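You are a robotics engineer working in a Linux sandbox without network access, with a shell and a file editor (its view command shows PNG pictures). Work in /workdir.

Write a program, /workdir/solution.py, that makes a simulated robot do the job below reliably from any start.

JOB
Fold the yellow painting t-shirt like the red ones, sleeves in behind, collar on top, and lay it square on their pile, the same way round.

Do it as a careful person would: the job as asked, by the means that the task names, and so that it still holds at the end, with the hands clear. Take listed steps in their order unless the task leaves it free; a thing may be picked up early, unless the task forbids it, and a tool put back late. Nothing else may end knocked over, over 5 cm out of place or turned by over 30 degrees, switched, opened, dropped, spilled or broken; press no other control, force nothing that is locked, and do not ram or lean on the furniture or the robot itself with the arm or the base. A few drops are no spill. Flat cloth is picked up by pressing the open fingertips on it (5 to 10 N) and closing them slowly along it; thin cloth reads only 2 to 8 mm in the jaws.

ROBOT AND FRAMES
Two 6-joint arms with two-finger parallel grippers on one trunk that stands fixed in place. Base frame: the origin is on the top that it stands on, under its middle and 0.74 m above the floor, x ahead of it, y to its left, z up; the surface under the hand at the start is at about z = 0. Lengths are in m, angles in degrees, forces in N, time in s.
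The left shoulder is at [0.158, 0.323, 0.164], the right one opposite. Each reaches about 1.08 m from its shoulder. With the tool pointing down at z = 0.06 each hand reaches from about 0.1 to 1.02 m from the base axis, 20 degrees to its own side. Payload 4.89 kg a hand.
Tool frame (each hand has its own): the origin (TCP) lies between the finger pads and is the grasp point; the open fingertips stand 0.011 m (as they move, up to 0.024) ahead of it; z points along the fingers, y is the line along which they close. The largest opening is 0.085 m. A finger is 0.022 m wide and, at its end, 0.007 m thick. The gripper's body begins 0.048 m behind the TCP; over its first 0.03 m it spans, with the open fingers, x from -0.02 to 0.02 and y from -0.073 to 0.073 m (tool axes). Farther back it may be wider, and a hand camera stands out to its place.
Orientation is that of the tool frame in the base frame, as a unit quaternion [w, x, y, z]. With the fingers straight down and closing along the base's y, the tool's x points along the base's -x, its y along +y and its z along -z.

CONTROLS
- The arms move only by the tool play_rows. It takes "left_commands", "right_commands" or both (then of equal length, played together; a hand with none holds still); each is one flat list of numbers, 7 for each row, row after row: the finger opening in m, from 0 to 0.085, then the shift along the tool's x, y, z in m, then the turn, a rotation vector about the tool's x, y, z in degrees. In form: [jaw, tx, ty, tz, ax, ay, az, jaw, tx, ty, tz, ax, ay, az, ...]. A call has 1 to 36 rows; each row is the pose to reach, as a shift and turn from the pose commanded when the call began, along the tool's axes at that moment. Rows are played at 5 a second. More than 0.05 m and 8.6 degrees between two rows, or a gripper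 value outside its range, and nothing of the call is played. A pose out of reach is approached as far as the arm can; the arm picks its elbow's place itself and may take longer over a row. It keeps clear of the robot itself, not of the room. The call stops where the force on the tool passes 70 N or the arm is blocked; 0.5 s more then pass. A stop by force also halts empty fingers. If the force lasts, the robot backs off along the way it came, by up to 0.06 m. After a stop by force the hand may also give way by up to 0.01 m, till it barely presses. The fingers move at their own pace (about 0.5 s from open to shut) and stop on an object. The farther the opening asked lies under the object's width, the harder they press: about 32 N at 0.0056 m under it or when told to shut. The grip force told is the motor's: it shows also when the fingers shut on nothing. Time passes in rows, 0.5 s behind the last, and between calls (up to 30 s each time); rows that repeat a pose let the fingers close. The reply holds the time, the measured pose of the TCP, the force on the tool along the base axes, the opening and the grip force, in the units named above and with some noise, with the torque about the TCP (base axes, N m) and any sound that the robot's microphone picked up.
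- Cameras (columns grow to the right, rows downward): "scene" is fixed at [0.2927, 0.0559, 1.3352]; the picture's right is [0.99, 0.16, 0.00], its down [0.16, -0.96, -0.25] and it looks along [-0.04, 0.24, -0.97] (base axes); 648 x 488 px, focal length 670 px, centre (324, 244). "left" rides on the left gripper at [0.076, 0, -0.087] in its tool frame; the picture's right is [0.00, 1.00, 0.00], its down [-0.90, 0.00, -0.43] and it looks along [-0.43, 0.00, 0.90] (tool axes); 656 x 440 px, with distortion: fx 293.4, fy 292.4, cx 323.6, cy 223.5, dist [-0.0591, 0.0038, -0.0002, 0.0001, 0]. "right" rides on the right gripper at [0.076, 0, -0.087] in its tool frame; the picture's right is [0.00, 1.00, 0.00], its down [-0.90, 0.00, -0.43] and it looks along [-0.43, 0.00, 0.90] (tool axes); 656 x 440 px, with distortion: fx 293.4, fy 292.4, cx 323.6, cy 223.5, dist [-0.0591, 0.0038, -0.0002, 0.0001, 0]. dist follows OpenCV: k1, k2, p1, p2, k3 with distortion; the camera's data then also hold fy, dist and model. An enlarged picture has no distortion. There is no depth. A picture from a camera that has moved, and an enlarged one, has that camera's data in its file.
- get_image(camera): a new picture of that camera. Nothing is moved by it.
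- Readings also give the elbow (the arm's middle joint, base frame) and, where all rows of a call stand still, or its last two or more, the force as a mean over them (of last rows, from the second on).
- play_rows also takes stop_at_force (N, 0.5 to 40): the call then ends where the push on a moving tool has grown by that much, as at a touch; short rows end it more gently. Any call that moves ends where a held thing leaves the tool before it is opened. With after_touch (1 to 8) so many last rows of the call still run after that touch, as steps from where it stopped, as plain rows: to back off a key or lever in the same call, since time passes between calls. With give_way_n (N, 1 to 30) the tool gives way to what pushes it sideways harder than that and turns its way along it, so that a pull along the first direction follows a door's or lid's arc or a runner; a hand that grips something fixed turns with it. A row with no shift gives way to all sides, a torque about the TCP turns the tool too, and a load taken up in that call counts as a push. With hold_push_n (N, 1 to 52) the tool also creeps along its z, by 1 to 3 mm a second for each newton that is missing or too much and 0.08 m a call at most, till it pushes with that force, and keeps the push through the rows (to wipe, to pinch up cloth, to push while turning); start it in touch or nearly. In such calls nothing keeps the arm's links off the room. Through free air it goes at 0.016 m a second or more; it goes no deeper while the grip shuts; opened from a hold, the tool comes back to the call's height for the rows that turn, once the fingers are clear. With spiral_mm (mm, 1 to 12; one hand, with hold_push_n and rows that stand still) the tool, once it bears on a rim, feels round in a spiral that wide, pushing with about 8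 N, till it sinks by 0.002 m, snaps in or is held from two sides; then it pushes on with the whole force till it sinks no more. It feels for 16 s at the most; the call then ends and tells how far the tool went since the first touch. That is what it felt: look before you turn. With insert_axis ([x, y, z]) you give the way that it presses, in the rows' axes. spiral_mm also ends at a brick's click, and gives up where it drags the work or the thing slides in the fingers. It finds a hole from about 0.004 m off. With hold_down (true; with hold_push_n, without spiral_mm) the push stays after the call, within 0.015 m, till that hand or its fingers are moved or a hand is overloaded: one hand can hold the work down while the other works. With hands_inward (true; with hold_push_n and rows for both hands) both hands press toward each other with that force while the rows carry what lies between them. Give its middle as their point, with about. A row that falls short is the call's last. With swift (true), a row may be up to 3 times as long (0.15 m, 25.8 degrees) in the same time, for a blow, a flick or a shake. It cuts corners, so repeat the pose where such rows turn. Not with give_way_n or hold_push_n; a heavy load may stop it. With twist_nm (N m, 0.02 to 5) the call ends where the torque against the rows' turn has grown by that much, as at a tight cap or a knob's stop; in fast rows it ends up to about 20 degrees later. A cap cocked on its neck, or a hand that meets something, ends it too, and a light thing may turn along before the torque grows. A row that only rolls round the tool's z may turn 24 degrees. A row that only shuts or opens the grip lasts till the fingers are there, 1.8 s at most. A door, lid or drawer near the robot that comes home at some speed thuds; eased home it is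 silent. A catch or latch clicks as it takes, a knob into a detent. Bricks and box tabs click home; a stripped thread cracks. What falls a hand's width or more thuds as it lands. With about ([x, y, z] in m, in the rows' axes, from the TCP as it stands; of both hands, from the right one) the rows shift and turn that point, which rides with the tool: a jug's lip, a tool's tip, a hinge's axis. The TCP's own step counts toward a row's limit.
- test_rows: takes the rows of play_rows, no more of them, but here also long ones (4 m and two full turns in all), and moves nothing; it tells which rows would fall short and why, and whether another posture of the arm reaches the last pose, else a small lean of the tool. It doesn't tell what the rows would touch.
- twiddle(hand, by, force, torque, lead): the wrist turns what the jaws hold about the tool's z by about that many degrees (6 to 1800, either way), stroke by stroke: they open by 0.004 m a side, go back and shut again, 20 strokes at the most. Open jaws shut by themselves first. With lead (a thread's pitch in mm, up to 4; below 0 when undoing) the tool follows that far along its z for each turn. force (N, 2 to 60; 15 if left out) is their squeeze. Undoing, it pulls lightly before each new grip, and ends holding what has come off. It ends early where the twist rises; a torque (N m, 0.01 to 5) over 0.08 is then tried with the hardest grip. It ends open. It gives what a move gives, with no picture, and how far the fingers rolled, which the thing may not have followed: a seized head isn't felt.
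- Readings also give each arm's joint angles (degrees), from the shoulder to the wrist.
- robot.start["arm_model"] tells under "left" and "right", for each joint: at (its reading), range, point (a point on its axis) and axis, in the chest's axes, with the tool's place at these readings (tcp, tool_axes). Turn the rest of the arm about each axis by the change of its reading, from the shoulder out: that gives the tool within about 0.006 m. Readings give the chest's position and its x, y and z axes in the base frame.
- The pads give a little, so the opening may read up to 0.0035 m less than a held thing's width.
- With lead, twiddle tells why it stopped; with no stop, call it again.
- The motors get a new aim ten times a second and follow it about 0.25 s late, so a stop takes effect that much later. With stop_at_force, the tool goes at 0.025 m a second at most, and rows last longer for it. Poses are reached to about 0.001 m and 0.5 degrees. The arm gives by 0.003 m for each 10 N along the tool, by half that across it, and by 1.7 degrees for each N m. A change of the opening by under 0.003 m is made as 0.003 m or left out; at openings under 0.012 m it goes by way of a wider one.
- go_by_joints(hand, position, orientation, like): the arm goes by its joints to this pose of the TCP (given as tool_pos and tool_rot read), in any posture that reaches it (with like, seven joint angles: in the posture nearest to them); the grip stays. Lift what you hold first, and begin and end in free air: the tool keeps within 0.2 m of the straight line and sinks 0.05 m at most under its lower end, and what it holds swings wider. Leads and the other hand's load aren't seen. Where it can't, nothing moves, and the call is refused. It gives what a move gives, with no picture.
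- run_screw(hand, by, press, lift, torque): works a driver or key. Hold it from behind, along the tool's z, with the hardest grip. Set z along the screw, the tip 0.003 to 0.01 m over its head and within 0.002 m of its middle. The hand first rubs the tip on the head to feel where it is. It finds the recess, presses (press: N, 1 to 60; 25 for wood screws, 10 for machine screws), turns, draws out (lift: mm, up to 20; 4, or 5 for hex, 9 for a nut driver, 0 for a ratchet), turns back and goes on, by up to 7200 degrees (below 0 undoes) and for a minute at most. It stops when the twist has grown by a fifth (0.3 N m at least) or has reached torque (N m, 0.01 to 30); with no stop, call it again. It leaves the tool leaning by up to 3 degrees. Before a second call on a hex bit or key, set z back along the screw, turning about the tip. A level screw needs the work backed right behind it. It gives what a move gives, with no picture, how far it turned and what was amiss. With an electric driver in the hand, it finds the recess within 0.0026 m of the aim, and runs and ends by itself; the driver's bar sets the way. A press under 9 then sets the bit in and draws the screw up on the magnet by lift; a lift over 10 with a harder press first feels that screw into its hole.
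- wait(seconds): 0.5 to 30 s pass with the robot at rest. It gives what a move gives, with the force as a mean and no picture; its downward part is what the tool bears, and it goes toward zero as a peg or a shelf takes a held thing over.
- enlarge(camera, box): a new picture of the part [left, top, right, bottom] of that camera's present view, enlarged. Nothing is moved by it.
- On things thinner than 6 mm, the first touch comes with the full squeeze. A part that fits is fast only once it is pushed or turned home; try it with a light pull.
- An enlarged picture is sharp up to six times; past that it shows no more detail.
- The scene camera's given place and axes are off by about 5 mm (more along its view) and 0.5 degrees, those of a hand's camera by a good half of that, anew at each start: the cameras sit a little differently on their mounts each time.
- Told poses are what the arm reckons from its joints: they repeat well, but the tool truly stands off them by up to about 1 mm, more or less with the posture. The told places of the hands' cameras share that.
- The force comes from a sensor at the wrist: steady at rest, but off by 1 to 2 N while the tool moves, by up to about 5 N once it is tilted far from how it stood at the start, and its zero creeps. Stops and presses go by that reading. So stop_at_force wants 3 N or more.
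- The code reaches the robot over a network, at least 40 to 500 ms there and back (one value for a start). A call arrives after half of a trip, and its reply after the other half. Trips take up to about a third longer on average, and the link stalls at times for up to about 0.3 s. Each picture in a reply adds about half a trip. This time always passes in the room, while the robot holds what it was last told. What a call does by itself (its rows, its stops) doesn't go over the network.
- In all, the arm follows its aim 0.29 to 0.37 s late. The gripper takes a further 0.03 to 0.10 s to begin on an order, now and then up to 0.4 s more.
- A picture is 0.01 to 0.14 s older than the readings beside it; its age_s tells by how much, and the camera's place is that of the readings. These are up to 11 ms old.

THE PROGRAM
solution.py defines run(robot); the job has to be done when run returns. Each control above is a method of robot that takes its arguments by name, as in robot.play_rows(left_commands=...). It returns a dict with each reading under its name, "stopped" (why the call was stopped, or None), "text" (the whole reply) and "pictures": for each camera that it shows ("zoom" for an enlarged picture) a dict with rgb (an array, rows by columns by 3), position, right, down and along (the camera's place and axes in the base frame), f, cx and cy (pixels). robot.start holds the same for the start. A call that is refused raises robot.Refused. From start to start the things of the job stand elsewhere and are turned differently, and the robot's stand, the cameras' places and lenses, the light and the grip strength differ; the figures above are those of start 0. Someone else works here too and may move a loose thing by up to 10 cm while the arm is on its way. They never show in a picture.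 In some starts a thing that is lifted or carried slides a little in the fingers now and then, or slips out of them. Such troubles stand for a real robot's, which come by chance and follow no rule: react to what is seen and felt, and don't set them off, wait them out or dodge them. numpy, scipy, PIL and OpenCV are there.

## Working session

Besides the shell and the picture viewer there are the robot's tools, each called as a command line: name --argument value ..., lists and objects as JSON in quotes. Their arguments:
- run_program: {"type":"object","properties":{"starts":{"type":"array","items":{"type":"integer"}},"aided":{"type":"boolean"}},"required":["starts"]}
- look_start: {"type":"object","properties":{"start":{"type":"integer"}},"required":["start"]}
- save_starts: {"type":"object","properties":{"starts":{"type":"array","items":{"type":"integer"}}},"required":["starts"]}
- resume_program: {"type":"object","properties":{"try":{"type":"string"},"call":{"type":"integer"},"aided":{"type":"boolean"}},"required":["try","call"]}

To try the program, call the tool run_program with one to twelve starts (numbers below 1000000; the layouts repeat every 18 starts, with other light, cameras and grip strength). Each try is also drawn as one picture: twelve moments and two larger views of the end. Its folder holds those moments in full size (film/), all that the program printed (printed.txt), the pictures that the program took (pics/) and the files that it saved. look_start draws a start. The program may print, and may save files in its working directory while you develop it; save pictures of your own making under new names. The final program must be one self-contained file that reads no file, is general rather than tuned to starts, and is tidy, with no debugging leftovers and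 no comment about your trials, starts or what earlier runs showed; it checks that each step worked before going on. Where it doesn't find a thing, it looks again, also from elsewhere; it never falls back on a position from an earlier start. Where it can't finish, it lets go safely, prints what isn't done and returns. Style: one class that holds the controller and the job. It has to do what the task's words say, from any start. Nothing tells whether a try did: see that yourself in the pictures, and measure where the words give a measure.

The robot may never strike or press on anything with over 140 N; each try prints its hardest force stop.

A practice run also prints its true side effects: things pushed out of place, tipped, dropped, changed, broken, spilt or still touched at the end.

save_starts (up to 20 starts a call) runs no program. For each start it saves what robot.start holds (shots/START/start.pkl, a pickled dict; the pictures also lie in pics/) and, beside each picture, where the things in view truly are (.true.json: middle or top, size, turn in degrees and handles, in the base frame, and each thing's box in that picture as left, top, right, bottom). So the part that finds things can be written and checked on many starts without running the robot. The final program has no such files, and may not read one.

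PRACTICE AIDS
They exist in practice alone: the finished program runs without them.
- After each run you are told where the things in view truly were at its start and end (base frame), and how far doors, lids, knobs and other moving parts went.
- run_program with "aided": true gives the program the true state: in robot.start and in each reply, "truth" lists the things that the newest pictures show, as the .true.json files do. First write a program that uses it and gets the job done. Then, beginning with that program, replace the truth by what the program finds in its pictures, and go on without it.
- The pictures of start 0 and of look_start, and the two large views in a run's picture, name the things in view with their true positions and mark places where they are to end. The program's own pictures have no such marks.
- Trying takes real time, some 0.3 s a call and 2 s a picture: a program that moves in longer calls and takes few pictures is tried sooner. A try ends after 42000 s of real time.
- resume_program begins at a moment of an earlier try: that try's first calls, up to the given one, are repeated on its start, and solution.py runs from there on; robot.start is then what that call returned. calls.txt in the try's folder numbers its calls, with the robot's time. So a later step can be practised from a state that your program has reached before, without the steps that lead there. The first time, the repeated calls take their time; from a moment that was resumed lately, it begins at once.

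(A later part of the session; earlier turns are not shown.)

```bash
cd /workdir; sed -n 1,420p solution.py
```

```text
"""Fold the yellow t-shirt like the red ones and lay it square on their pile.

The shirt is opened out by its corners, laid face down, folded in at the sides and up from the
hem. Both hands then lift it by that last fold and lay it on the pile, which brings the collar
out on top. A pile that the two hands cannot work over is slid closer first and back afterwards.

A hand's pose is [x, y, z, yaw, lean x, lean y, jaw]: the place of its shut fingertips, its turn
about the vertical, the way and angle by which its body leans from the upright, and its opening.
A step maps hands to poses, and a route is a list of steps. A frame is [x, y, angle] on the table.
"""
import itertools

import cv2
import numpy as np
from scipy.ndimage import distance_transform_edt
from scipy.optimize import least_squares
from scipy.spatial import cKDTree
from scipy.spatial.transform import Rotation

LEFT, RIGHT = HANDS = (0, 1)
NAME = ("left", "right")
SIDE = (1, -1)
X, Y = np.eye(2)

OPEN = 0.085
TIP = 0.024                                  # from the TCP to the shut fingertips
CAMERA = np.array([0.076, 0.0, -0.087])      # in the tool frame
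DOWN = np.diag([-1.0, 1.0, -1.0])
ROW_SHIFT, ROW_TURN, CALL_ROWS = 0.049, 8.4, 36
TABLE_DEPTH = 0.794                          # from the wall to the open edge
TRAVEL_HEIGHT, HOVER_HEIGHT = 0.13, 0.08
WORK_SPOT = np.array([0.34, 0.0])
MOVES = 60                                   # the most that are spent on the shirt

VIEW_ORIGIN, VIEW_CELLS, CELL = np.array([-0.06, -0.9]), (450, 900), 0.002

LENGTH, WIDTH, PILE_HEIGHT = 0.229, 0.189, 0.042     # of a folded shirt and of the pile


def mirrored(*edges):
    """Points along the given edges (from, to, count) and along their mirror images."""
    half = np.vstack([np.linspace(*edge) for edge in edges])
    return np.vstack([half, half * [1, -1]])


# Outlines from the middle of the hem toward the collar: of the flat shirt without its sleeves, and
# with its sides folded in. That of a folded shirt is from its middle toward its fold.
FLAT_SHAPE = mirrored(((0, 0.01), (0, 0.14), 8), ((0.02, 0.1515), (0.21, 0.1515), 12),
                      ((0.378, 0.13), (0.415, 0.06), 7), ((0.419, 0.03), (0.415, 0.01), 2))
STRIP_SHAPE = mirrored(((0, 0.01), (0, 0.075), 6), ((0.02, 0.087), (0.36, 0.086), 18),
                       ((0.419, 0.03), (0.415, 0.01), 2))
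PILE_SHAPE = mirrored(((0.111, 0.005), (0.108, 0.065), 7), ((0.09, 0.083), (-0.07, 0.088), 12),
                      ((-0.086, 0.075), (-0.1, 0.048), 3), ((-0.095, 0.035), (-0.09, 0.005), 3))


def unit(vector):
    return vector / np.linalg.norm(vector, axis=-1, keepdims=True)


def heading(angle):
    return np.array([np.cos(np.radians(angle)), np.sin(np.radians(angle))])


def bearing(vector):
    return np.degrees(np.arctan2(vector[1], vector[0]))


def nearest_turn(angle, to):
    return (angle - to + 180) % 360 - 180 + to


def axes(frame):
    return np.array([heading(frame[2]), heading(frame[2] + 90)])


def to_table(frame, points):
    return frame[:2] + np.asarray(points) @ axes(frame)


def to_frame(frame, points):
    return (points - frame[:2]) @ axes(frame).T


def pose(place, height, yaw, lean=(0, 0), jaw=0.0):
    return np.array([*place, height, yaw, *lean, jaw], float)


def shifted(start, by=(0, 0), rise=0.0, lean=(0, 0), jaw=None):
    return pose(start[:2] + by, start[2] + rise, start[3], start[4:6] + lean,
                start[6] if jaw is None else jaw)


def at_height(start, height):
    return shifted(start, rise=height - start[2])


def easy_yaw(hand, yaw):
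    """The same turn, counted so that it lies within the range of this hand's last joint."""
    return nearest_turn(yaw, -35 * SIDE[hand])


def touching_height(grip, jaw):
    """The height of a leaning pose at which the lowest corner of a finger is on the table."""
    pitch, roll = np.radians(np.abs(axes((0, 0, grip[3])) @ grip[4:6]))
    return 0.0105 * pitch + (jaw / 2 + 0.007) * roll


def tool_frames(poses):
    """TCP positions and tool orientations for an array of poses."""
    tilt = Rotation.from_rotvec(np.c_[-poses[:, 5], poses[:, 4], 0 * poses[:, 4]], degrees=True)
    turns = (tilt * Rotation.from_euler("z", poses[:, 3:4], degrees=True)).as_matrix() @ DOWN
    return poses[:, :3] - TIP * turns[:, :, 2], turns


def running_turns(turns):
    """Rotation vectors for a series of turns, which run on past half a turn without a jump."""
    vectors = Rotation.from_matrix(turns).as_rotvec(degrees=True)
    for last, vector in zip(vectors, vectors[1:]):
        if np.linalg.norm(vector - last) > 180:
            vector -= 360 * unit(vector)
    return vectors


def arm_sizes(model, chest):
    """The base point and the link lengths of an arm, from the robot's own description."""
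    point, axis = np.array(model["point"]), unit(np.array(model["axis"]) + 1e-12)
    across = unit(point[1] - point[0])
    return dict(base=point[0] + chest, shoulder=(point[1] - point[0]) @ across,
                upper=np.linalg.norm(np.cross(point[3] - point[1], across)),
                fore=np.linalg.norm(np.cross(point[4] - point[3], across)),
                offset=(point[5] - point[0]) @ across, wrist=abs((point[6] - point[5]) @ axis[5]),
                hand=abs((model["tcp"] - point[5]) @ axis[6]))


def top_view(picture, height):
    """The picture as the level plane at that height would look from straight above."""
    cells = np.indices(VIEW_CELLS).transpose(1, 2, 0) * CELL + VIEW_ORIGIN
    rays = np.dstack([cells, np.full(VIEW_CELLS, height)]) - picture["position"]
    depth = np.maximum(rays @ picture["along"], 1e-3)
    u, v = rays @ picture["right"] / depth, rays @ picture["down"] / depth
    radius2 = np.minimum(u * u + v * v, 4)
    dist = picture.get("dist")
    k1, k2 = (0, 0) if dist is None else dist[:2]
    scale = 1 + radius2 * (k1 + radius2 * k2)
    column = picture["cx"] - 0.5 + picture["f"] * u * scale
    row = picture["cy"] - 0.5 + picture.get("fy", picture["f"]) * v * scale
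    maps = [np.clip(m, -9, 9999).astype(np.float32) for m in (column, row)]
    view = cv2.remap(np.ascontiguousarray(picture["rgb"]), *maps, cv2.INTER_LINEAR)
    return cv2.GaussianBlur(view.astype(np.float32), (0, 0), 0.8) + 4


def yellow(view):
    r, g, b = view.transpose(2, 0, 1)
    return (np.log(g / b) > 0.58) & (r > g) & (g > 25)


def red(view):
    r, g, _ = view.transpose(2, 0, 1)
    return (np.log(r / g) > 0.45) & ~yellow(view) & (r > 25)


def paint(view):
    r, g, b = view.transpose(2, 0, 1)
    return ((b > g) | (g > 1.1 * r)) & (view.max(axis=2) > 50)


def far_edge(views):
    """The x at which the wooden top ends ahead, where its warm colour drops along a whole line."""
    drops = 0
    for view in views:
        warmth, lit = np.log(view[..., 0] / view[..., 2]), view.min(axis=2) > 30
        drops += np.clip(np.where(lit[:-4] & lit[4:], warmth[:-4] - warmth[4:], 0), 0, 0.3).sum(axis=1)
    x = VIEW_ORIGIN[0] + CELL * np.arange(2, VIEW_CELLS[0] - 2)
    return x[np.argmax(drops * (x > 0.45))]


def area(outline):
    return cv2.contourArea(outline.astype(np.float32))


def middle(outline):
    moments = cv2.moments((1000 * outline).astype(np.float32))
    return np.array([moments["m10"], moments["m01"]]) / moments["m00"] / 1000


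def outline_of(mask, least=0.006):
    """The outline of the largest patch on the table, or None if none has the least area."""
    mask = cv2.morphologyEx(mask.astype(np.uint8), cv2.MORPH_CLOSE, np.ones((3, 3), np.uint8))
    contours = cv2.findContours(mask, cv2.RETR_EXTERNAL, cv2.CHAIN_APPROX_NONE)[0]
    outlines = [VIEW_ORIGIN + CELL * contour[:, 0, ::-1] for contour in contours]
    outlines = [o for o in outlines if area(o) > least and middle(o)[0] < 0.62]
    return max(outlines, key=area, default=None)


def inside(outline):
    """The cells of a top view that lie within the outline."""
    cells = np.round((outline - VIEW_ORIGIN) / CELL).astype(np.int32)[:, ::-1]
    return cv2.fillPoly(np.zeros(VIEW_CELLS, np.uint8), [cells], 1) > 0


def sample(image, places):
    """The values of a top view at these places."""
    cells = np.round((places - VIEW_ORIGIN) / CELL).astype(int)
    return image[tuple(np.clip(cells, 0, np.subtract(VIEW_CELLS, 1)).T)]


def fit(shape, outline, frame):
    """The frame near the given one in which the shape lies best on the outline, and its gaps."""
    tree = cKDTree(outline)

    def gaps(trial):
        return tree.query(to_table(trial, shape))[0]

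    for scale in (0.03, 0.006):
        frame = least_squares(gaps, frame, loss="cauchy", f_scale=scale, x_scale=[1, 1, 250]).x
    return frame, gaps(frame)


def extreme(outline, direction):
    return outline[np.argmax(outline @ direction)]


def around(outline, point, radius):
    """The places within the outline that lie within the radius of the point."""
    places = VIEW_ORIGIN + CELL * np.argwhere(inside(outline))
    return places[np.linalg.norm(places - point, axis=1) < radius]


def tips_of(outline):
    """The points at which the cloth sticks out, those with the least cloth about them first."""
    hull = cv2.convexHull(outline.astype(np.float32))[:, 0].astype(float)
    tips = []
    for tip in sorted(hull, key=lambda point: len(around(outline, point, 0.12))):
        if all(np.linalg.norm(tip - other) > 0.05 for other in tips):
            tips.append(tip)
    return tips


def far_hem(outline):
    """The left and right corner of a hem that lies on the far side, or None if none lies so."""
    far = outline[outline[:, 0] > outline[:, 0].max() - 0.14]
    corners = np.array([extreme(far, (1, 0.6 * side)) + extreme(far, (1, 1.2 * side)) for side in SIDE]) / 2
    across = corners[LEFT] - corners[RIGHT]
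    frame = np.array([*corners.mean(axis=0), bearing(across) + 90])
    half = np.linalg.norm(across) / 2
    shape = mirrored(((0, 0), (0, half), 8), ((0.015, half), (0.1, half), 5))
    gap, lopsided = (cKDTree(outline).query(to_table(frame, points))[0].mean()
                     for points in (shape, to_frame(frame, outline) * [1, -1]))
    return corners if 0.122 < half < 0.16 and gap < 0.018 and lopsided < 0.03 else None


def collar_of(outline, direction):
    """The middle between the two tips of the collar, at the shirt's end in that direction."""
    hull = cv2.approxPolyDP(cv2.convexHull(outline.astype(np.float32)), 0.003, True)[:, 0]
    sides = np.roll(hull, -1, axis=0) - hull
    return extreme((hull + sides / 2)[np.linalg.norm(sides, axis=1) > 0.07], direction)


def centre_line(outline, frame, offset):
    """The frame, turned to run through the collar and at the offset from the middle of the body."""
    along, across = to_frame(frame, outline).T
    marks = [to_frame(frame, collar_of(outline, axes(frame)[0]))]
    for level in np.linspace(0.05, 0.21, 8):
        row = across[np.abs(along - level) < 0.006]
        marks.append((level, (row.max() + row.min()) / 2 + offset))
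    slope, start = np.polyfit(*np.transpose(marks), 1)
    return np.array([*to_table(frame, (0, start)), frame[2] + np.degrees(slope)])


def overhang(outline, frame):
    """How far the outline reaches past the four sides of a folded shirt in that frame."""
    local = to_frame(frame, outline)
    return np.array([-local.min(axis=0), local.max(axis=0)]) - [LENGTH / 2, WIDTH / 2]


def sticking_out(outline):
    """How far any narrow part of the outline stands out from its body."""
    core = distance_transform_edt(inside(outline)) * CELL > 0.02
    return sample(distance_transform_edt(~core), outline).max() * CELL - 0.02


def with_paint(view, outline):
    """The outline without the notches that paint marks cut into it."""
    hull = inside(cv2.convexHull(outline.astype(np.float32))[:, 0])
    marks = distance_transform_edt(~(hull & (paint(view) | red(view)))) < 4
    return outline_of(inside(outline) | (hull & marks))


def painted(view, outline):
    """Whether the paint marks of the shirt's front show within the outline."""
    within = distance_transform_edt(inside(outline)) > 4
    return (within & paint(view)).sum() * CELL ** 2 > 0.0003


def swing(start, end, rise):
    """Poses along the arc on which an edge of the cloth is turned over."""
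    start = shifted(start, jaw=0)
    return [shifted(start + share * (end - start), rise=rise * height)
            for share, height in ((0.08, 0.35), (0.28, 0.8), (0.5, 1), (0.72, 0.8), (0.92, 0.35), (1, 0))]


def together(paths):
    """The route on which each hand follows its own list of poses."""
    return [dict(zip(paths, poses)) for poses in zip(*paths.values())]


class ShirtFolder:
    """The controller of the two arms and the job that they do."""

    def __init__(self, robot):
        self.robot = robot
        self.state = robot.start
        self.arms = [arm_sizes(robot.start["arm_model"][name], robot.start["chest position"])
                     for name in NAME]
        self.at = np.array([self.measured(hand, easy_yaw(hand, 0), OPEN) for hand in HANDS])
        self.holding = set()
        self.edge = far_edge(top_view(picture, 0) for picture in robot.start["pictures"].values())
        self.facing = 1 if self.edge < 0.65 else -1      # the way along x from the wall across the table
        self.lies = "heaped"      # how the shirt was last put down
        self.trails = 0
        self.spreads = 0          # since it was last trailed
        self.misses = 0           # since it was last caught
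        self.shirt = WORK_SPOT    # where the shirt is looked for first
        self.pile = None          # the pile's frame as last seen
        self.home = None          # its frame before it was slid
        self.stacked = False

    # The arms

    @property
    def walls(self):
        """The least and the greatest x that the arms may reach."""
        return (self.edge - TABLE_DEPTH, np.inf) if self.facing > 0 else (-np.inf, self.edge)

    def read(self, hand, what):
        return np.array(self.state[f"{NAME[hand]}_{what}"], float)

    def measured(self, hand, yaw, jaw):
        """The pose that the hand reports, with its yaw counted near the given one."""
        turn = Rotation.from_quat(np.roll(self.read(hand, "tool_rot"), -1)).as_matrix()
        along = turn[:, 2]
        lean = -along[:2] * np.degrees(np.arccos(min(1, -along[2]))) / (np.hypot(*along[:2]) + 1e-9)
        leaned = tool_frames(pose((0, 0), 0, 0, lean)[None])[1][0]
        yaw = nearest_turn(-bearing(leaned.T @ turn[:, 0]), yaw)
        return np.array([*(self.read(hand, "tool_pos") + TIP * along), yaw, *lean, jaw])

    def links(self, hand, poses):
        """The arm at these poses: its parts as rows of balls (x, y, z, radius), how far back its
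        elbow stands, and whether its joints reach."""
        arm = self.arms[hand]
        tcp, turns = tool_frames(poses)
        along = turns[:, :, 2]
        wrist = tcp - arm["hand"] * along
        x, y = (wrist - arm["base"])[:, :2].T
        slew = np.arctan2(y, x) + SIDE[hand] * np.arcsin(np.minimum(1, arm["offset"] / np.hypot(x, y)))
        ahead = np.c_[np.cos(slew), np.sin(slew), 0 * slew]
        aside = np.c_[np.sin(slew), -np.cos(slew), 0 * slew]
        out, across = unit(np.cross(aside, along)), SIDE[hand] * aside
        bend = wrist - arm["wrist"] * out
        forward, up = ((bend - arm["base"]) * ahead).sum(1), (bend - arm["base"])[:, 2]
        span = np.hypot(forward, up)
        cosine = (arm["upper"] ** 2 + span ** 2 - arm["fore"] ** 2) / (2 * arm["upper"] * span)
        slope = (np.arctan2(up, forward) + np.arccos(np.clip(cosine, -1, 1)))[:, None]
        base = arm["base"] + 0 * wrist
        elbow = base + arm["upper"] * (np.cos(slope) * ahead + np.sin(slope) * [0, 0, 1])
        shoulder, cuff = arm["shoulder"] * across, bend - arm["offset"] * across
        camera = tcp + turns @ CAMERA

        def balls(*parts):
            rows = [np.linspace(np.c_[a, radius + 0 * x], np.c_[b, radius + 0 * x], count, axis=1)
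                    for a, b, radius, count in parts]
            return np.concatenate(rows, axis=1)

        roll = np.degrees(np.arctan2((np.cross(out, turns[:, :, 0]) * along).sum(1),
                                     -(out * turns[:, :, 0]).sum(1)))
        roll = nearest_turn(roll, poses[:, 3] - np.degrees(slew))
        return dict(
            root=balls((base * [1, 1, 0.3], base, 0.07, 3),
                       (base + shoulder / 2, base + shoulder * 1.15, 0.06, 3),
                       (base + shoulder, elbow + shoulder, 0.05, 9)),
            arm=balls((elbow, elbow + shoulder, 0.06, 4), (elbow, cuff, 0.04, 9)),
            wrist=balls((cuff, bend, 0.045, 4), (bend, wrist, 0.045, 3)),
            hand=balls((wrist, tcp - 0.08 * along, 0.044, 5), (camera, camera, 0.025, 1),
                       (tcp - 0.04 * along, tcp, 0.02, 2)),
            rear=np.minimum(elbow[:, 0] - 0.053 * across[:, 0], elbow[:, 0] + 0.207 * across[:, 0])
            - 0.06 * np.abs(ahead[:, 0]),
            reaches=(np.hypot(x, y) > arm["offset"] + 0.03) & (span > 0.125)
            & (span < arm["upper"] + arm["fore"] - 0.012) & (np.abs(roll) < 170))

    @staticmethod
    def gap(first, second):
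        """The least distance between two sets of balls, for each row."""
        apart = np.linalg.norm(first[:, :, None, :3] - second[:, None, :, :3], axis=3)
        return (apart - first[:, :, None, 3] - second[:, None, :, 3]).min(axis=(1, 2))

    def room(self, rows, cloth=None):
        """The least room that the arms have in these rows: from each other, the trunk, the walls,
        the table and any hanging cloth. It is below zero where they cannot go."""
        arms = [self.links(hand, rows[:, hand]) for hand in HANDS]
        if not all(arm["reaches"].all() and arm["rear"].min() > self.walls[0] for arm in arms):
            return -1.0
        moving = [np.concatenate([arm["arm"], arm["wrist"], arm["hand"]], axis=1) for arm in arms]
        least = [self.gap(*moving) - 0.005]
        for hand, arm in enumerate(arms):
            x, y, z, radius = moving[hand].T
            least += [np.hypot(x, y) - radius - 0.05, self.walls[1] - x - radius, z - radius + 0.02,
                      self.gap(arm["wrist"], arm["root"][:, 3:]) - 0.044,
                      self.gap(arm["hand"], arm["root"]) - 0.04,
                      self.gap(moving[1 - hand], arm["root"]) - 0.035]
            if cloth is not None:
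                least.append(self.gap(np.concatenate([arm["root"], arm["arm"], arm["wrist"]], axis=1), cloth))
        return min(part.min() for part in least)

    def keep_off_wall(self, rows, ease):
        """The rows with each hand leaning forward by as much as keeps its elbow off the wall."""
        rows, index = rows.copy(), np.arange(len(rows))
        for hand in HANDS:
            extra = np.zeros(len(rows))
            for _ in range(20):
                leaning = rows[:, hand] + np.outer(extra, np.eye(7)[4])
```

```bash
cd /workdir; sed -n 420,800p solution.py
```

```text
                leaning = rows[:, hand] + np.outer(extra, np.eye(7)[4])
                too_far = self.links(hand, leaning)["rear"] < self.walls[0] + 0.002
                if not too_far.any():
                    break
                extra += 2.5 * too_far
            rows[:, hand, 4] += (extra - ease * np.abs(index[:, None] - index)).max(axis=1)
        return rows

    @staticmethod
    def subdivide(start, rows, shift, turn):
        """Rows from start through the given ones, none farther than shift and turn from the last."""
        rows = np.array([start, *rows])
        tcp, turns = tool_frames(rows.reshape(-1, 7))
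        tcp, turns = tcp.reshape(-1, 2, 3), turns.reshape(-1, 2, 3, 3)
        change = np.diff(rows, axis=0)
        angles = np.maximum(np.linalg.norm(change[..., 3:6], axis=2), np.degrees(np.arccos(np.clip(
            (np.einsum("nhij,nhij->nh", turns[1:], turns[:-1]) - 1) / 2, -1, 1))))
        counts = np.maximum(np.linalg.norm(np.diff(tcp, axis=0), axis=2) / shift, angles / turn)
        result = []
        for first, last, count in zip(rows, rows[1:], np.ceil(counts.max(axis=1) + 1e-9).astype(int)):
            leg = np.linspace(first, last, count + 1)[1:]
            leg[..., 6] = last[:, 6]
            result.extend(leg)
        return np.array(result)

    def rows(self, route, shift=ROW_SHIFT, turn=ROW_TURN, start=None):
        """The poses of both hands along the route, row by row."""
        start = self.at if start is None else start
        corners = [start]
        for step in route:
            corners.append(np.array([step.get(hand, corners[-1][hand]) for hand in HANDS]))
        rows = self.subdivide(start, corners[1:], 0.95 * shift, 0.95 * turn)
        return self.subdivide(start, self.keep_off_wall(rows, turn / 2), shift, turn)

    def commands(self, rows):
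        """The rows as the robot takes them, for the hands that have something to do."""
        busy = [hand for hand in HANDS if np.abs(rows[:, hand] - self.at[hand]).max() > 1e-6]
        commands = {}
        for hand in busy or HANDS:
            tcp, turns = tool_frames(np.vstack([self.at[hand], rows[:, hand]]))
            table = np.c_[rows[:, hand, 6], (tcp[1:] - tcp[0]) @ turns[0],
                          running_turns(turns[0].T @ turns[1:])]
            commands[f"{NAME[hand]}_commands"] = table.ravel().tolist()
        return commands

    def allowed(self, route):
        """Whether the robot says that it can follow the route from here."""
        rows = self.rows(route, 0.3, 60)
        rows = rows[np.unique(np.linspace(0, len(rows) - 1, CALL_ROWS).round().astype(int))]
        try:
            return "fall short" not in self.robot.test_rows(**self.commands(rows))["text"]
        except self.robot.Refused:
            return False

    def play(self, route, shift=ROW_SHIFT):
        """Move along the route. Raises RuntimeError where an arm is stopped or the cloth is lost."""
        rows = self.rows(route, shift)
        while len(rows):
            batch, rows = rows[:CALL_ROWS], rows[CALL_ROWS:]
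            self.state = self.robot.play_rows(**self.commands(batch))
            self.at = batch[-1].copy()
            stopped = self.state["stopped"]
            if stopped or self.error() > 0.015:
                apart = (batch - self.readings(batch[-1])) * [1, 1, 1, 0.005, 0.005, 0.005, 0]
                row = np.abs(apart).sum(axis=(1, 2)).argmin()
                self.at = self.readings(batch[row])
                if "left the tool" not in str(stopped):
                    raise RuntimeError(f"an arm did not get where it should ({stopped or 'it fell short'})")
                rest = [*batch[row + 1:], *rows]
                rows = self.subdivide(self.at, rest, shift, ROW_TURN) if rest else []
            if not all(self.has_cloth(hand) for hand in self.holding):
                raise RuntimeError("the shirt slipped out of a hand")

    def touch_down(self, route):
        """Move down along the route, but no farther than to a firm touch."""
        rows = self.rows(route, 0.012)
        self.state = self.robot.play_rows(**self.commands(rows), stop_at_force=15)
        self.at = self.readings(rows[-1]) if self.state["stopped"] else rows[-1].copy()

    def readings(self, near):
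        return np.array([self.measured(hand, near[hand, 3], near[hand, 6]) for hand in HANDS])

    def error(self):
        return np.linalg.norm((self.readings(self.at) - self.at)[:, :3], axis=1).max()

    def has_cloth(self, hand):
        return 0.001 < self.read(hand, "width") < 0.03

    def ways_to(self, goal):
        """Routes through free air to the poses of the goal, the simplest first."""
        def raised(step):
            return {hand: at_height(p, max(p[2], TRAVEL_HEIGHT)) for hand, p in step.items()}

        rest = {hand: pose((0.44, 0.3 * SIDE[hand]), 0.22, -70 * SIDE[hand], jaw=self.at[hand, 6])
                for hand in HANDS}
        up = raised({hand: shifted(p, 0.04 * (rest[hand] - p)[:2]) for hand, p in enumerate(self.at)})
        over = raised(goal)
        in_turn = [[{hand: p} for hand, p in order] for order in itertools.permutations(over.items())]
        for detour in ([], [rest], *([{hand: rest[hand]}] for hand in HANDS)):
            for across in ([over], *in_turn[:2 * len(goal) - 2]):
                route = [up, *detour, *across, {**up, **goal}]
                yield [step for step in route if step is not up or self.at[:, 2].min() < TRAVEL_HEIGHT]

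    def within_reach(self, route):
        """Whether the model lets the arms follow the route, once they stand at its first step."""
        first = np.array([route[0].get(hand, self.at[hand]) for hand in HANDS])
        start = self.keep_off_wall(first[None], 0)[0]
        return self.room(self.rows(route, 0.07, 20, start)) >= 0

    def plan(self, routes):
        """The first route that can be followed and a way to its first step, or None."""
        least = np.clip(self.room(self.at[None]) - 0.005, -0.03, 0)
        for route in routes:
            if self.within_reach(route):
                ways = (way for way in self.ways_to(route[0]) if self.room(self.rows(way, 0.07, 20)) >= least)
                for way in itertools.islice(ways, 2):
                    if self.allowed(way + route[1:]):
                        return route, way
        return None

    def reach(self, routes):
        """Go to the first step of the first route that can be followed; return it, or None."""
        route, way = self.plan(routes) or (None, None)
        if route:
            self.play(way)
            if self.error() > 0.0015:
                self.at = self.readings(self.at)
        return route

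    def parking_places(self, hand):
        """Poses out of the other hand's way, the nearest to the work first."""
        side = SIDE[hand]
        for x, y, height, yaw in ((0.42, 0.42, 0.2, -70), (0.45, 0.65, 0.3, -30), (0.3, 0.82, 0.36, 0)):
            yield pose((x, side * y), height, side * yaw, jaw=self.at[hand, 6])

    def alone(self, hand, route):
        """The route of one hand, once for each place at which the other hand can wait."""
        for parked in self.parking_places(1 - hand):
            yield [{hand: route[0], 1 - hand: parked}, *({hand: p} for p in route[1:])]

    # Seeing

    def picture(self, camera):
        return self.robot.get_image(camera=camera)["pictures"][camera]

    def views(self, hand, spot, radius):
        """Steps that put the hand's camera over the spot, with nothing of the arms in its way."""
        height = radius / 0.42
        cone = np.array([[[*(spot + share * radius * heading(angle)), (1 - share) * height, 0.01]
                          for share in (0.4, 0.6, 0.8) for angle in range(0, 360, 30)]])
        for yaw in SIDE[hand] * np.array([0, -40, 40, -80]):
            looking = pose((0, 0), 0, yaw, 11.5 * heading(yaw), OPEN)
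            tcp, turns = tool_frames(looking[None])
            looking[:3] = [*spot, height] - tcp[0] - turns[0] @ CAMERA
            for route in self.alone(hand, [looking]):
                rows = self.keep_off_wall(np.array([[route[0][LEFT], route[0][RIGHT]]]), 0)
                if abs(rows[0, hand, 4] - looking[4]) < 6 and self.room(rows, cone) >= 0:
                    yield route

    def look(self, spot, radius):
        """A picture that shows the table within the radius of the spot, from as straight above
        as a hand can get."""
        near = RIGHT if spot[1] < -0.2 else LEFT
        for out, hand in itertools.product((0, 0.05, 0.1, 0.15), (near, 1 - near)):
            if self.reach(self.views(hand, spot + out * X, radius + out / 3)):
                return self.picture(NAME[hand])
        raise RuntimeError("the arms find no way to look at the table")

    def find(self, colour, spot, radius, height):
        """A top view and the outline in it of the thing of that colour, which is looked for at
        the spot and then all over the table."""
        for spot, size in ((spot, radius), *((WORK_SPOT + y * Y, 0.26) for y in (0, 0.45, -0.45))):
            for _ in range(3):
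                view = top_view(self.look(spot, size), height)
                outline = outline_of(colour(view))
                if outline is None:
                    break
                centre = (outline.min(axis=0) + outline.max(axis=0)) / 2
                if np.linalg.norm(centre - spot) < 0.06 and size == radius:
                    return view, outline
                spot, size = centre, radius
        raise RuntimeError(f"nothing {colour.__name__} is to be seen on the table")

    @property
    def level(self):
        """The height of what the shirt lies on."""
        return PILE_HEIGHT if self.lies == "on the pile" else 0.0

    def find_shirt(self, radius=0.245, thickness=0.006):
        view, outline = self.find(yellow, self.shirt, radius, self.level + thickness)
        self.shirt = (outline.min(axis=0) + outline.max(axis=0)) / 2
        return view, outline

    def shirt_frame(self, shape, outline):
        """The frame in which the shape lies on the shirt, or None if the shirt is not so shaped."""
        hem = extreme(outline, -self.facing * X)[0]
        frame, gaps = fit(shape, outline, np.array([hem, middle(outline)[1], bearing(self.facing * X)]))
        return frame if gaps.mean() < 0.011 and gaps.max() < 0.035 else None

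    def find_pile(self, spot):
        """Measure the frame of the top red shirt: its middle, and the way from collar to fold."""
        ring = np.array([(-0.092, 0) + radius * heading(angle) for radius in np.arange(0.03, 0.065, 0.003)
                         for angle in range(-60, 61, 5)])
        for radius in (0.17, 0.22):
            view, outline = self.find(red, spot, radius, 0.034)
            creases = np.abs(cv2.Laplacian(cv2.GaussianBlur(np.log(view[..., 0]), (0, 0), 1), cv2.CV_32F))
            spot, _, angle = cv2.minAreaRect(outline.astype(np.float32))
            fits = [fit(PILE_SHAPE, outline, np.array([*spot, angle + turn])) for turn in range(0, 360, 90)]
            scores = [sample(creases, to_table(frame, ring)).mean() / (gaps.mean() + 0.002)
                      for frame, gaps in fits]
            frame, gaps = fits[np.argmax(scores)]
            if gaps.mean() < 0.006:
                self.pile = frame
                return
            spot = middle(outline)
        raise RuntimeError("the red shirts do not show as a neat pile")

    def still_there(self, hand, place, outline):
        """Whether the hand's camera shows the cloth about the place as the outline has it."""
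        spots = place + np.array([radius * heading(angle) for radius in (0.01, 0.02, 0.03, 0.04)
                                  for angle in range(0, 360, 15)])
        seen = yellow(top_view(self.picture(NAME[hand]), self.level + 0.008))
        return (sample(seen, spots) != sample(inside(outline), spots)).mean() < 0.3 + 0.1 * self.misses

    # Handling cloth

    def pinch(self, grips, drifts):
        """Press the open fingertips on the cloth and shut them along it while they drift."""
        before = {hand: self.read(hand, "wrist_force")[2] for hand in grips}
        opening = max(grip[6] for grip in grips.values())
        self.play([{hand: at_height(grip, self.level + 0.04) for hand, grip in grips.items()}])
        self.touch_down([{hand: at_height(self.at[hand], touching_height(self.at[hand], opening) - 0.0015)
                          for hand in grips}])
        least = 3.5 if self.misses else -np.inf      # fingers astride a narrow tip bear on nothing
        for _ in range(3):
            push = {hand: self.read(hand, "wrist_force")[2] - before[hand] for hand in grips}
            amiss = {hand: force - 7.5 for hand, force in push.items() if not least < force < 14}
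            if not amiss:
                break
            self.play([{hand: shifted(self.at[hand], rise=0.0004 * amiss[hand]) for hand in amiss}])

        def shutting(hand, share, jaw):
            sinking = touching_height(self.at[hand], opening) - touching_height(self.at[hand], jaw)
            return shifted(self.at[hand], share * drifts[hand], 0.003 * share - sinking, jaw=jaw)

        jaws = [*np.arange(opening - 0.007, 0.0115, -0.007), 0, 0]
        self.play([{hand: shutting(hand, count / len(jaws), jaw) for hand in grips}
                   for count, jaw in enumerate(jaws, 1)])
        return all(self.has_cloth(hand) for hand in grips)

    def meets_evenly(self, grips):
        """Whether the leaning that the wall asks for leaves both fingers of each hand low."""
        step = np.array([grips.get(hand, self.at[hand]) for hand in HANDS])
        extra = self.keep_off_wall(step[None], 0)[0] - step
        return all(abs(extra[hand, 4:6] @ heading(grip[3] + 90)) < 8 or grip[2] > 0
                   for hand, grip in grips.items())

    def take(self, routes, outline, drifts, purpose):
        """Pinch the cloth at the first step of the first route that can be followed, and return
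        the rest of that route. Where the cloth is not there or not caught, return None."""
        def from_above(route):
            hover = {hand: at_height(p, max(p[2], HOVER_HEIGHT)) for hand, p in route[0].items()}
            return [hover, *route]

        route = self.reach(from_above(route) for route in routes if self.meets_evenly(route[0]))
        if not route:
            raise RuntimeError(f"the arms find no way to {purpose}")
        grips = {hand: p for hand, p in route[1].items() if p[2] < HOVER_HEIGHT}
        hand = min(grips)
        if self.still_there(hand, grips[hand][:2], outline):
            if self.pinch(grips, drifts):
                self.holding, self.misses = set(grips), 0
                self.lies = "heaped" if self.level else self.lies
                return route[2:]
            self.let_go()
        self.misses += 1
        if self.misses % 3 == 0:
            raise RuntimeError(f"the fingers did not catch the cloth to {purpose}")
        return None

    @staticmethod
    def stroke(ends, onward, jaw=0.03):
        """A route that lets go at these poses and strokes the edge flat in the given direction."""
        moves = ((0.002, 0), (0.004, 0), (0.006, 0.001), (0.025, 0.005), (0.045, 0.01), (0.05, 0.05))
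        return [{hand: shifted(end, by * onward, rise, jaw=jaw) for hand, end in ends.items()}
                for by, rise in moves]

    def release(self, route):
        self.holding = set()
        self.play(route)

    def let_go(self):
        """Open the shut hands where they are and draw them up."""
        shut = {hand: self.at[hand] for hand in HANDS if self.at[hand, 6] == 0}
        self.release(self.stroke(shut, 0 * X, 0.045))

    # Opening the shirt out

    def trailing(self, hand, yaw, turn):
        """Poses that hang the shirt from the hand and drag it down across the table."""
        yaw = nearest_turn(bearing(self.facing * X) + turn, yaw)
        return [pose(WORK_SPOT + self.facing * y * Y, height, yaw)
                for y, height in (*[(0.17, 0.57)] * 5, (0.17, 0.4), (-0.23, 0.03), (-0.27, 0.011))]

    @staticmethod
    def tip_grips(hand, outline, tip):
        """The poses in which the hand can pinch across the tip, each with its turn from the cloth."""
        inward = unit(around(outline, tip, 0.045).mean(axis=0) - tip)
        place = tip + 0.02 * inward
        return [(pose(place, 0, easy_yaw(hand, bearing(inward) + turn), lean * inward, 0.04), turn)
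                for lean in (0, 20, 35) for turn in (0, 180)]

    def trail(self, outline, tips):
        """Hang the shirt from the first of the tips that a hand can take, and lay it out long."""
        def routes():
            for tip in tips:
                near = LEFT if tip[1] > 0 else RIGHT
                for hand in (near, 1 - near):
                    for grip, turn in self.tip_grips(hand, outline, tip):
                        lifted = shifted(grip, 0.2 * (WORK_SPOT - tip), 0.2, jaw=0)
                        yield from self.alone(hand, [grip, lifted, *self.trailing(hand, grip[3], turn)])

        route = self.take(routes(), outline, [0 * X] * 2, "lift the shirt")
        if route:
            self.lay_out(route)

    def lay_out(self, route):
        self.play(route)
        self.let_go()
        self.lies, self.shirt = "trailed", WORK_SPOT - 0.07 * self.facing * Y
        self.trails, self.spreads = self.trails + 1, 0

    def stretch(self, limit):
        """Draw the hands apart till the cloth between them is taut, and return their distance."""
        def pull():
            return self.read(RIGHT, "wrist_force")[1] - self.read(LEFT, "wrist_force")[1]

        slack, span = pull(), self.at[LEFT, 1] - self.at[RIGHT, 1]
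        while span < limit - 0.002:
            step = min(limit / 24, limit - span)
            self.play([{hand: shifted(self.at[hand], SIDE[hand] * step / 2 * Y) for hand in HANDS}])
            span += step
            if pull() > slack + 2.5:
                return span - limit / 32
        return span

    def hang_and_lay(self, outline, choices, inward, limit, up, down, onward):
        """Take the shirt with both hands, stretch it at the end of the way up and lay it along
        the way down, both given as (x, height). True if the hands caught it."""
        def level(way, span, yaws):
            return [{hand: pose((x, SIDE[hand] * span / 2), height, yaws[hand]) for hand in HANDS}
                    for x, height in way]

        def laying(span, yaws):
            route = level(down, span, yaws)
            return [*route, *self.stroke(route[-1], onward, 0.04)]

        def routes():
            for choice in choices:
                grips = {hand: grip for hand, (grip, _) in enumerate(choice)}
                yaws = [nearest_turn(turn - 90 * side, grip[3]) for side, (grip, turn) in zip(SIDE, choice)]
                span = min(np.linalg.norm((grips[LEFT] - grips[RIGHT])[:2]), limit, 0.37)
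                lifted = {hand: shifted(grip, rise=0.09, jaw=0) for hand, grip in grips.items()}
                yield [grips, lifted, *level([*up, up[-1]], span, yaws), *laying(limit, yaws)]

        route = self.take(routes(), outline, [0.009 * inward] * 2, "spread the shirt")
        if not route:
            return False
        self.play(route[:len(up) + 2])
        route = laying(self.stretch(limit), self.at[:, 3])
        self.play(route[:len(down)])
        self.release(route[len(down):])
        return True

    def spread(self, outline, direction):
        """Spread the shirt between its tip in that direction and the one farthest from it."""
        first = extreme(outline, direction)
        second = outline[np.argmax(np.linalg.norm(outline - first, axis=1))]
        tips = sorted((first, second), key=lambda tip: -tip[1])
        choices = sorted(itertools.product(*(self.tip_grips(hand, outline, tips[hand]) for hand in HANDS)),
                         key=lambda choice: sum(np.hypot(*grip[4:6]) + turn / 20 for grip, turn in choice))
```

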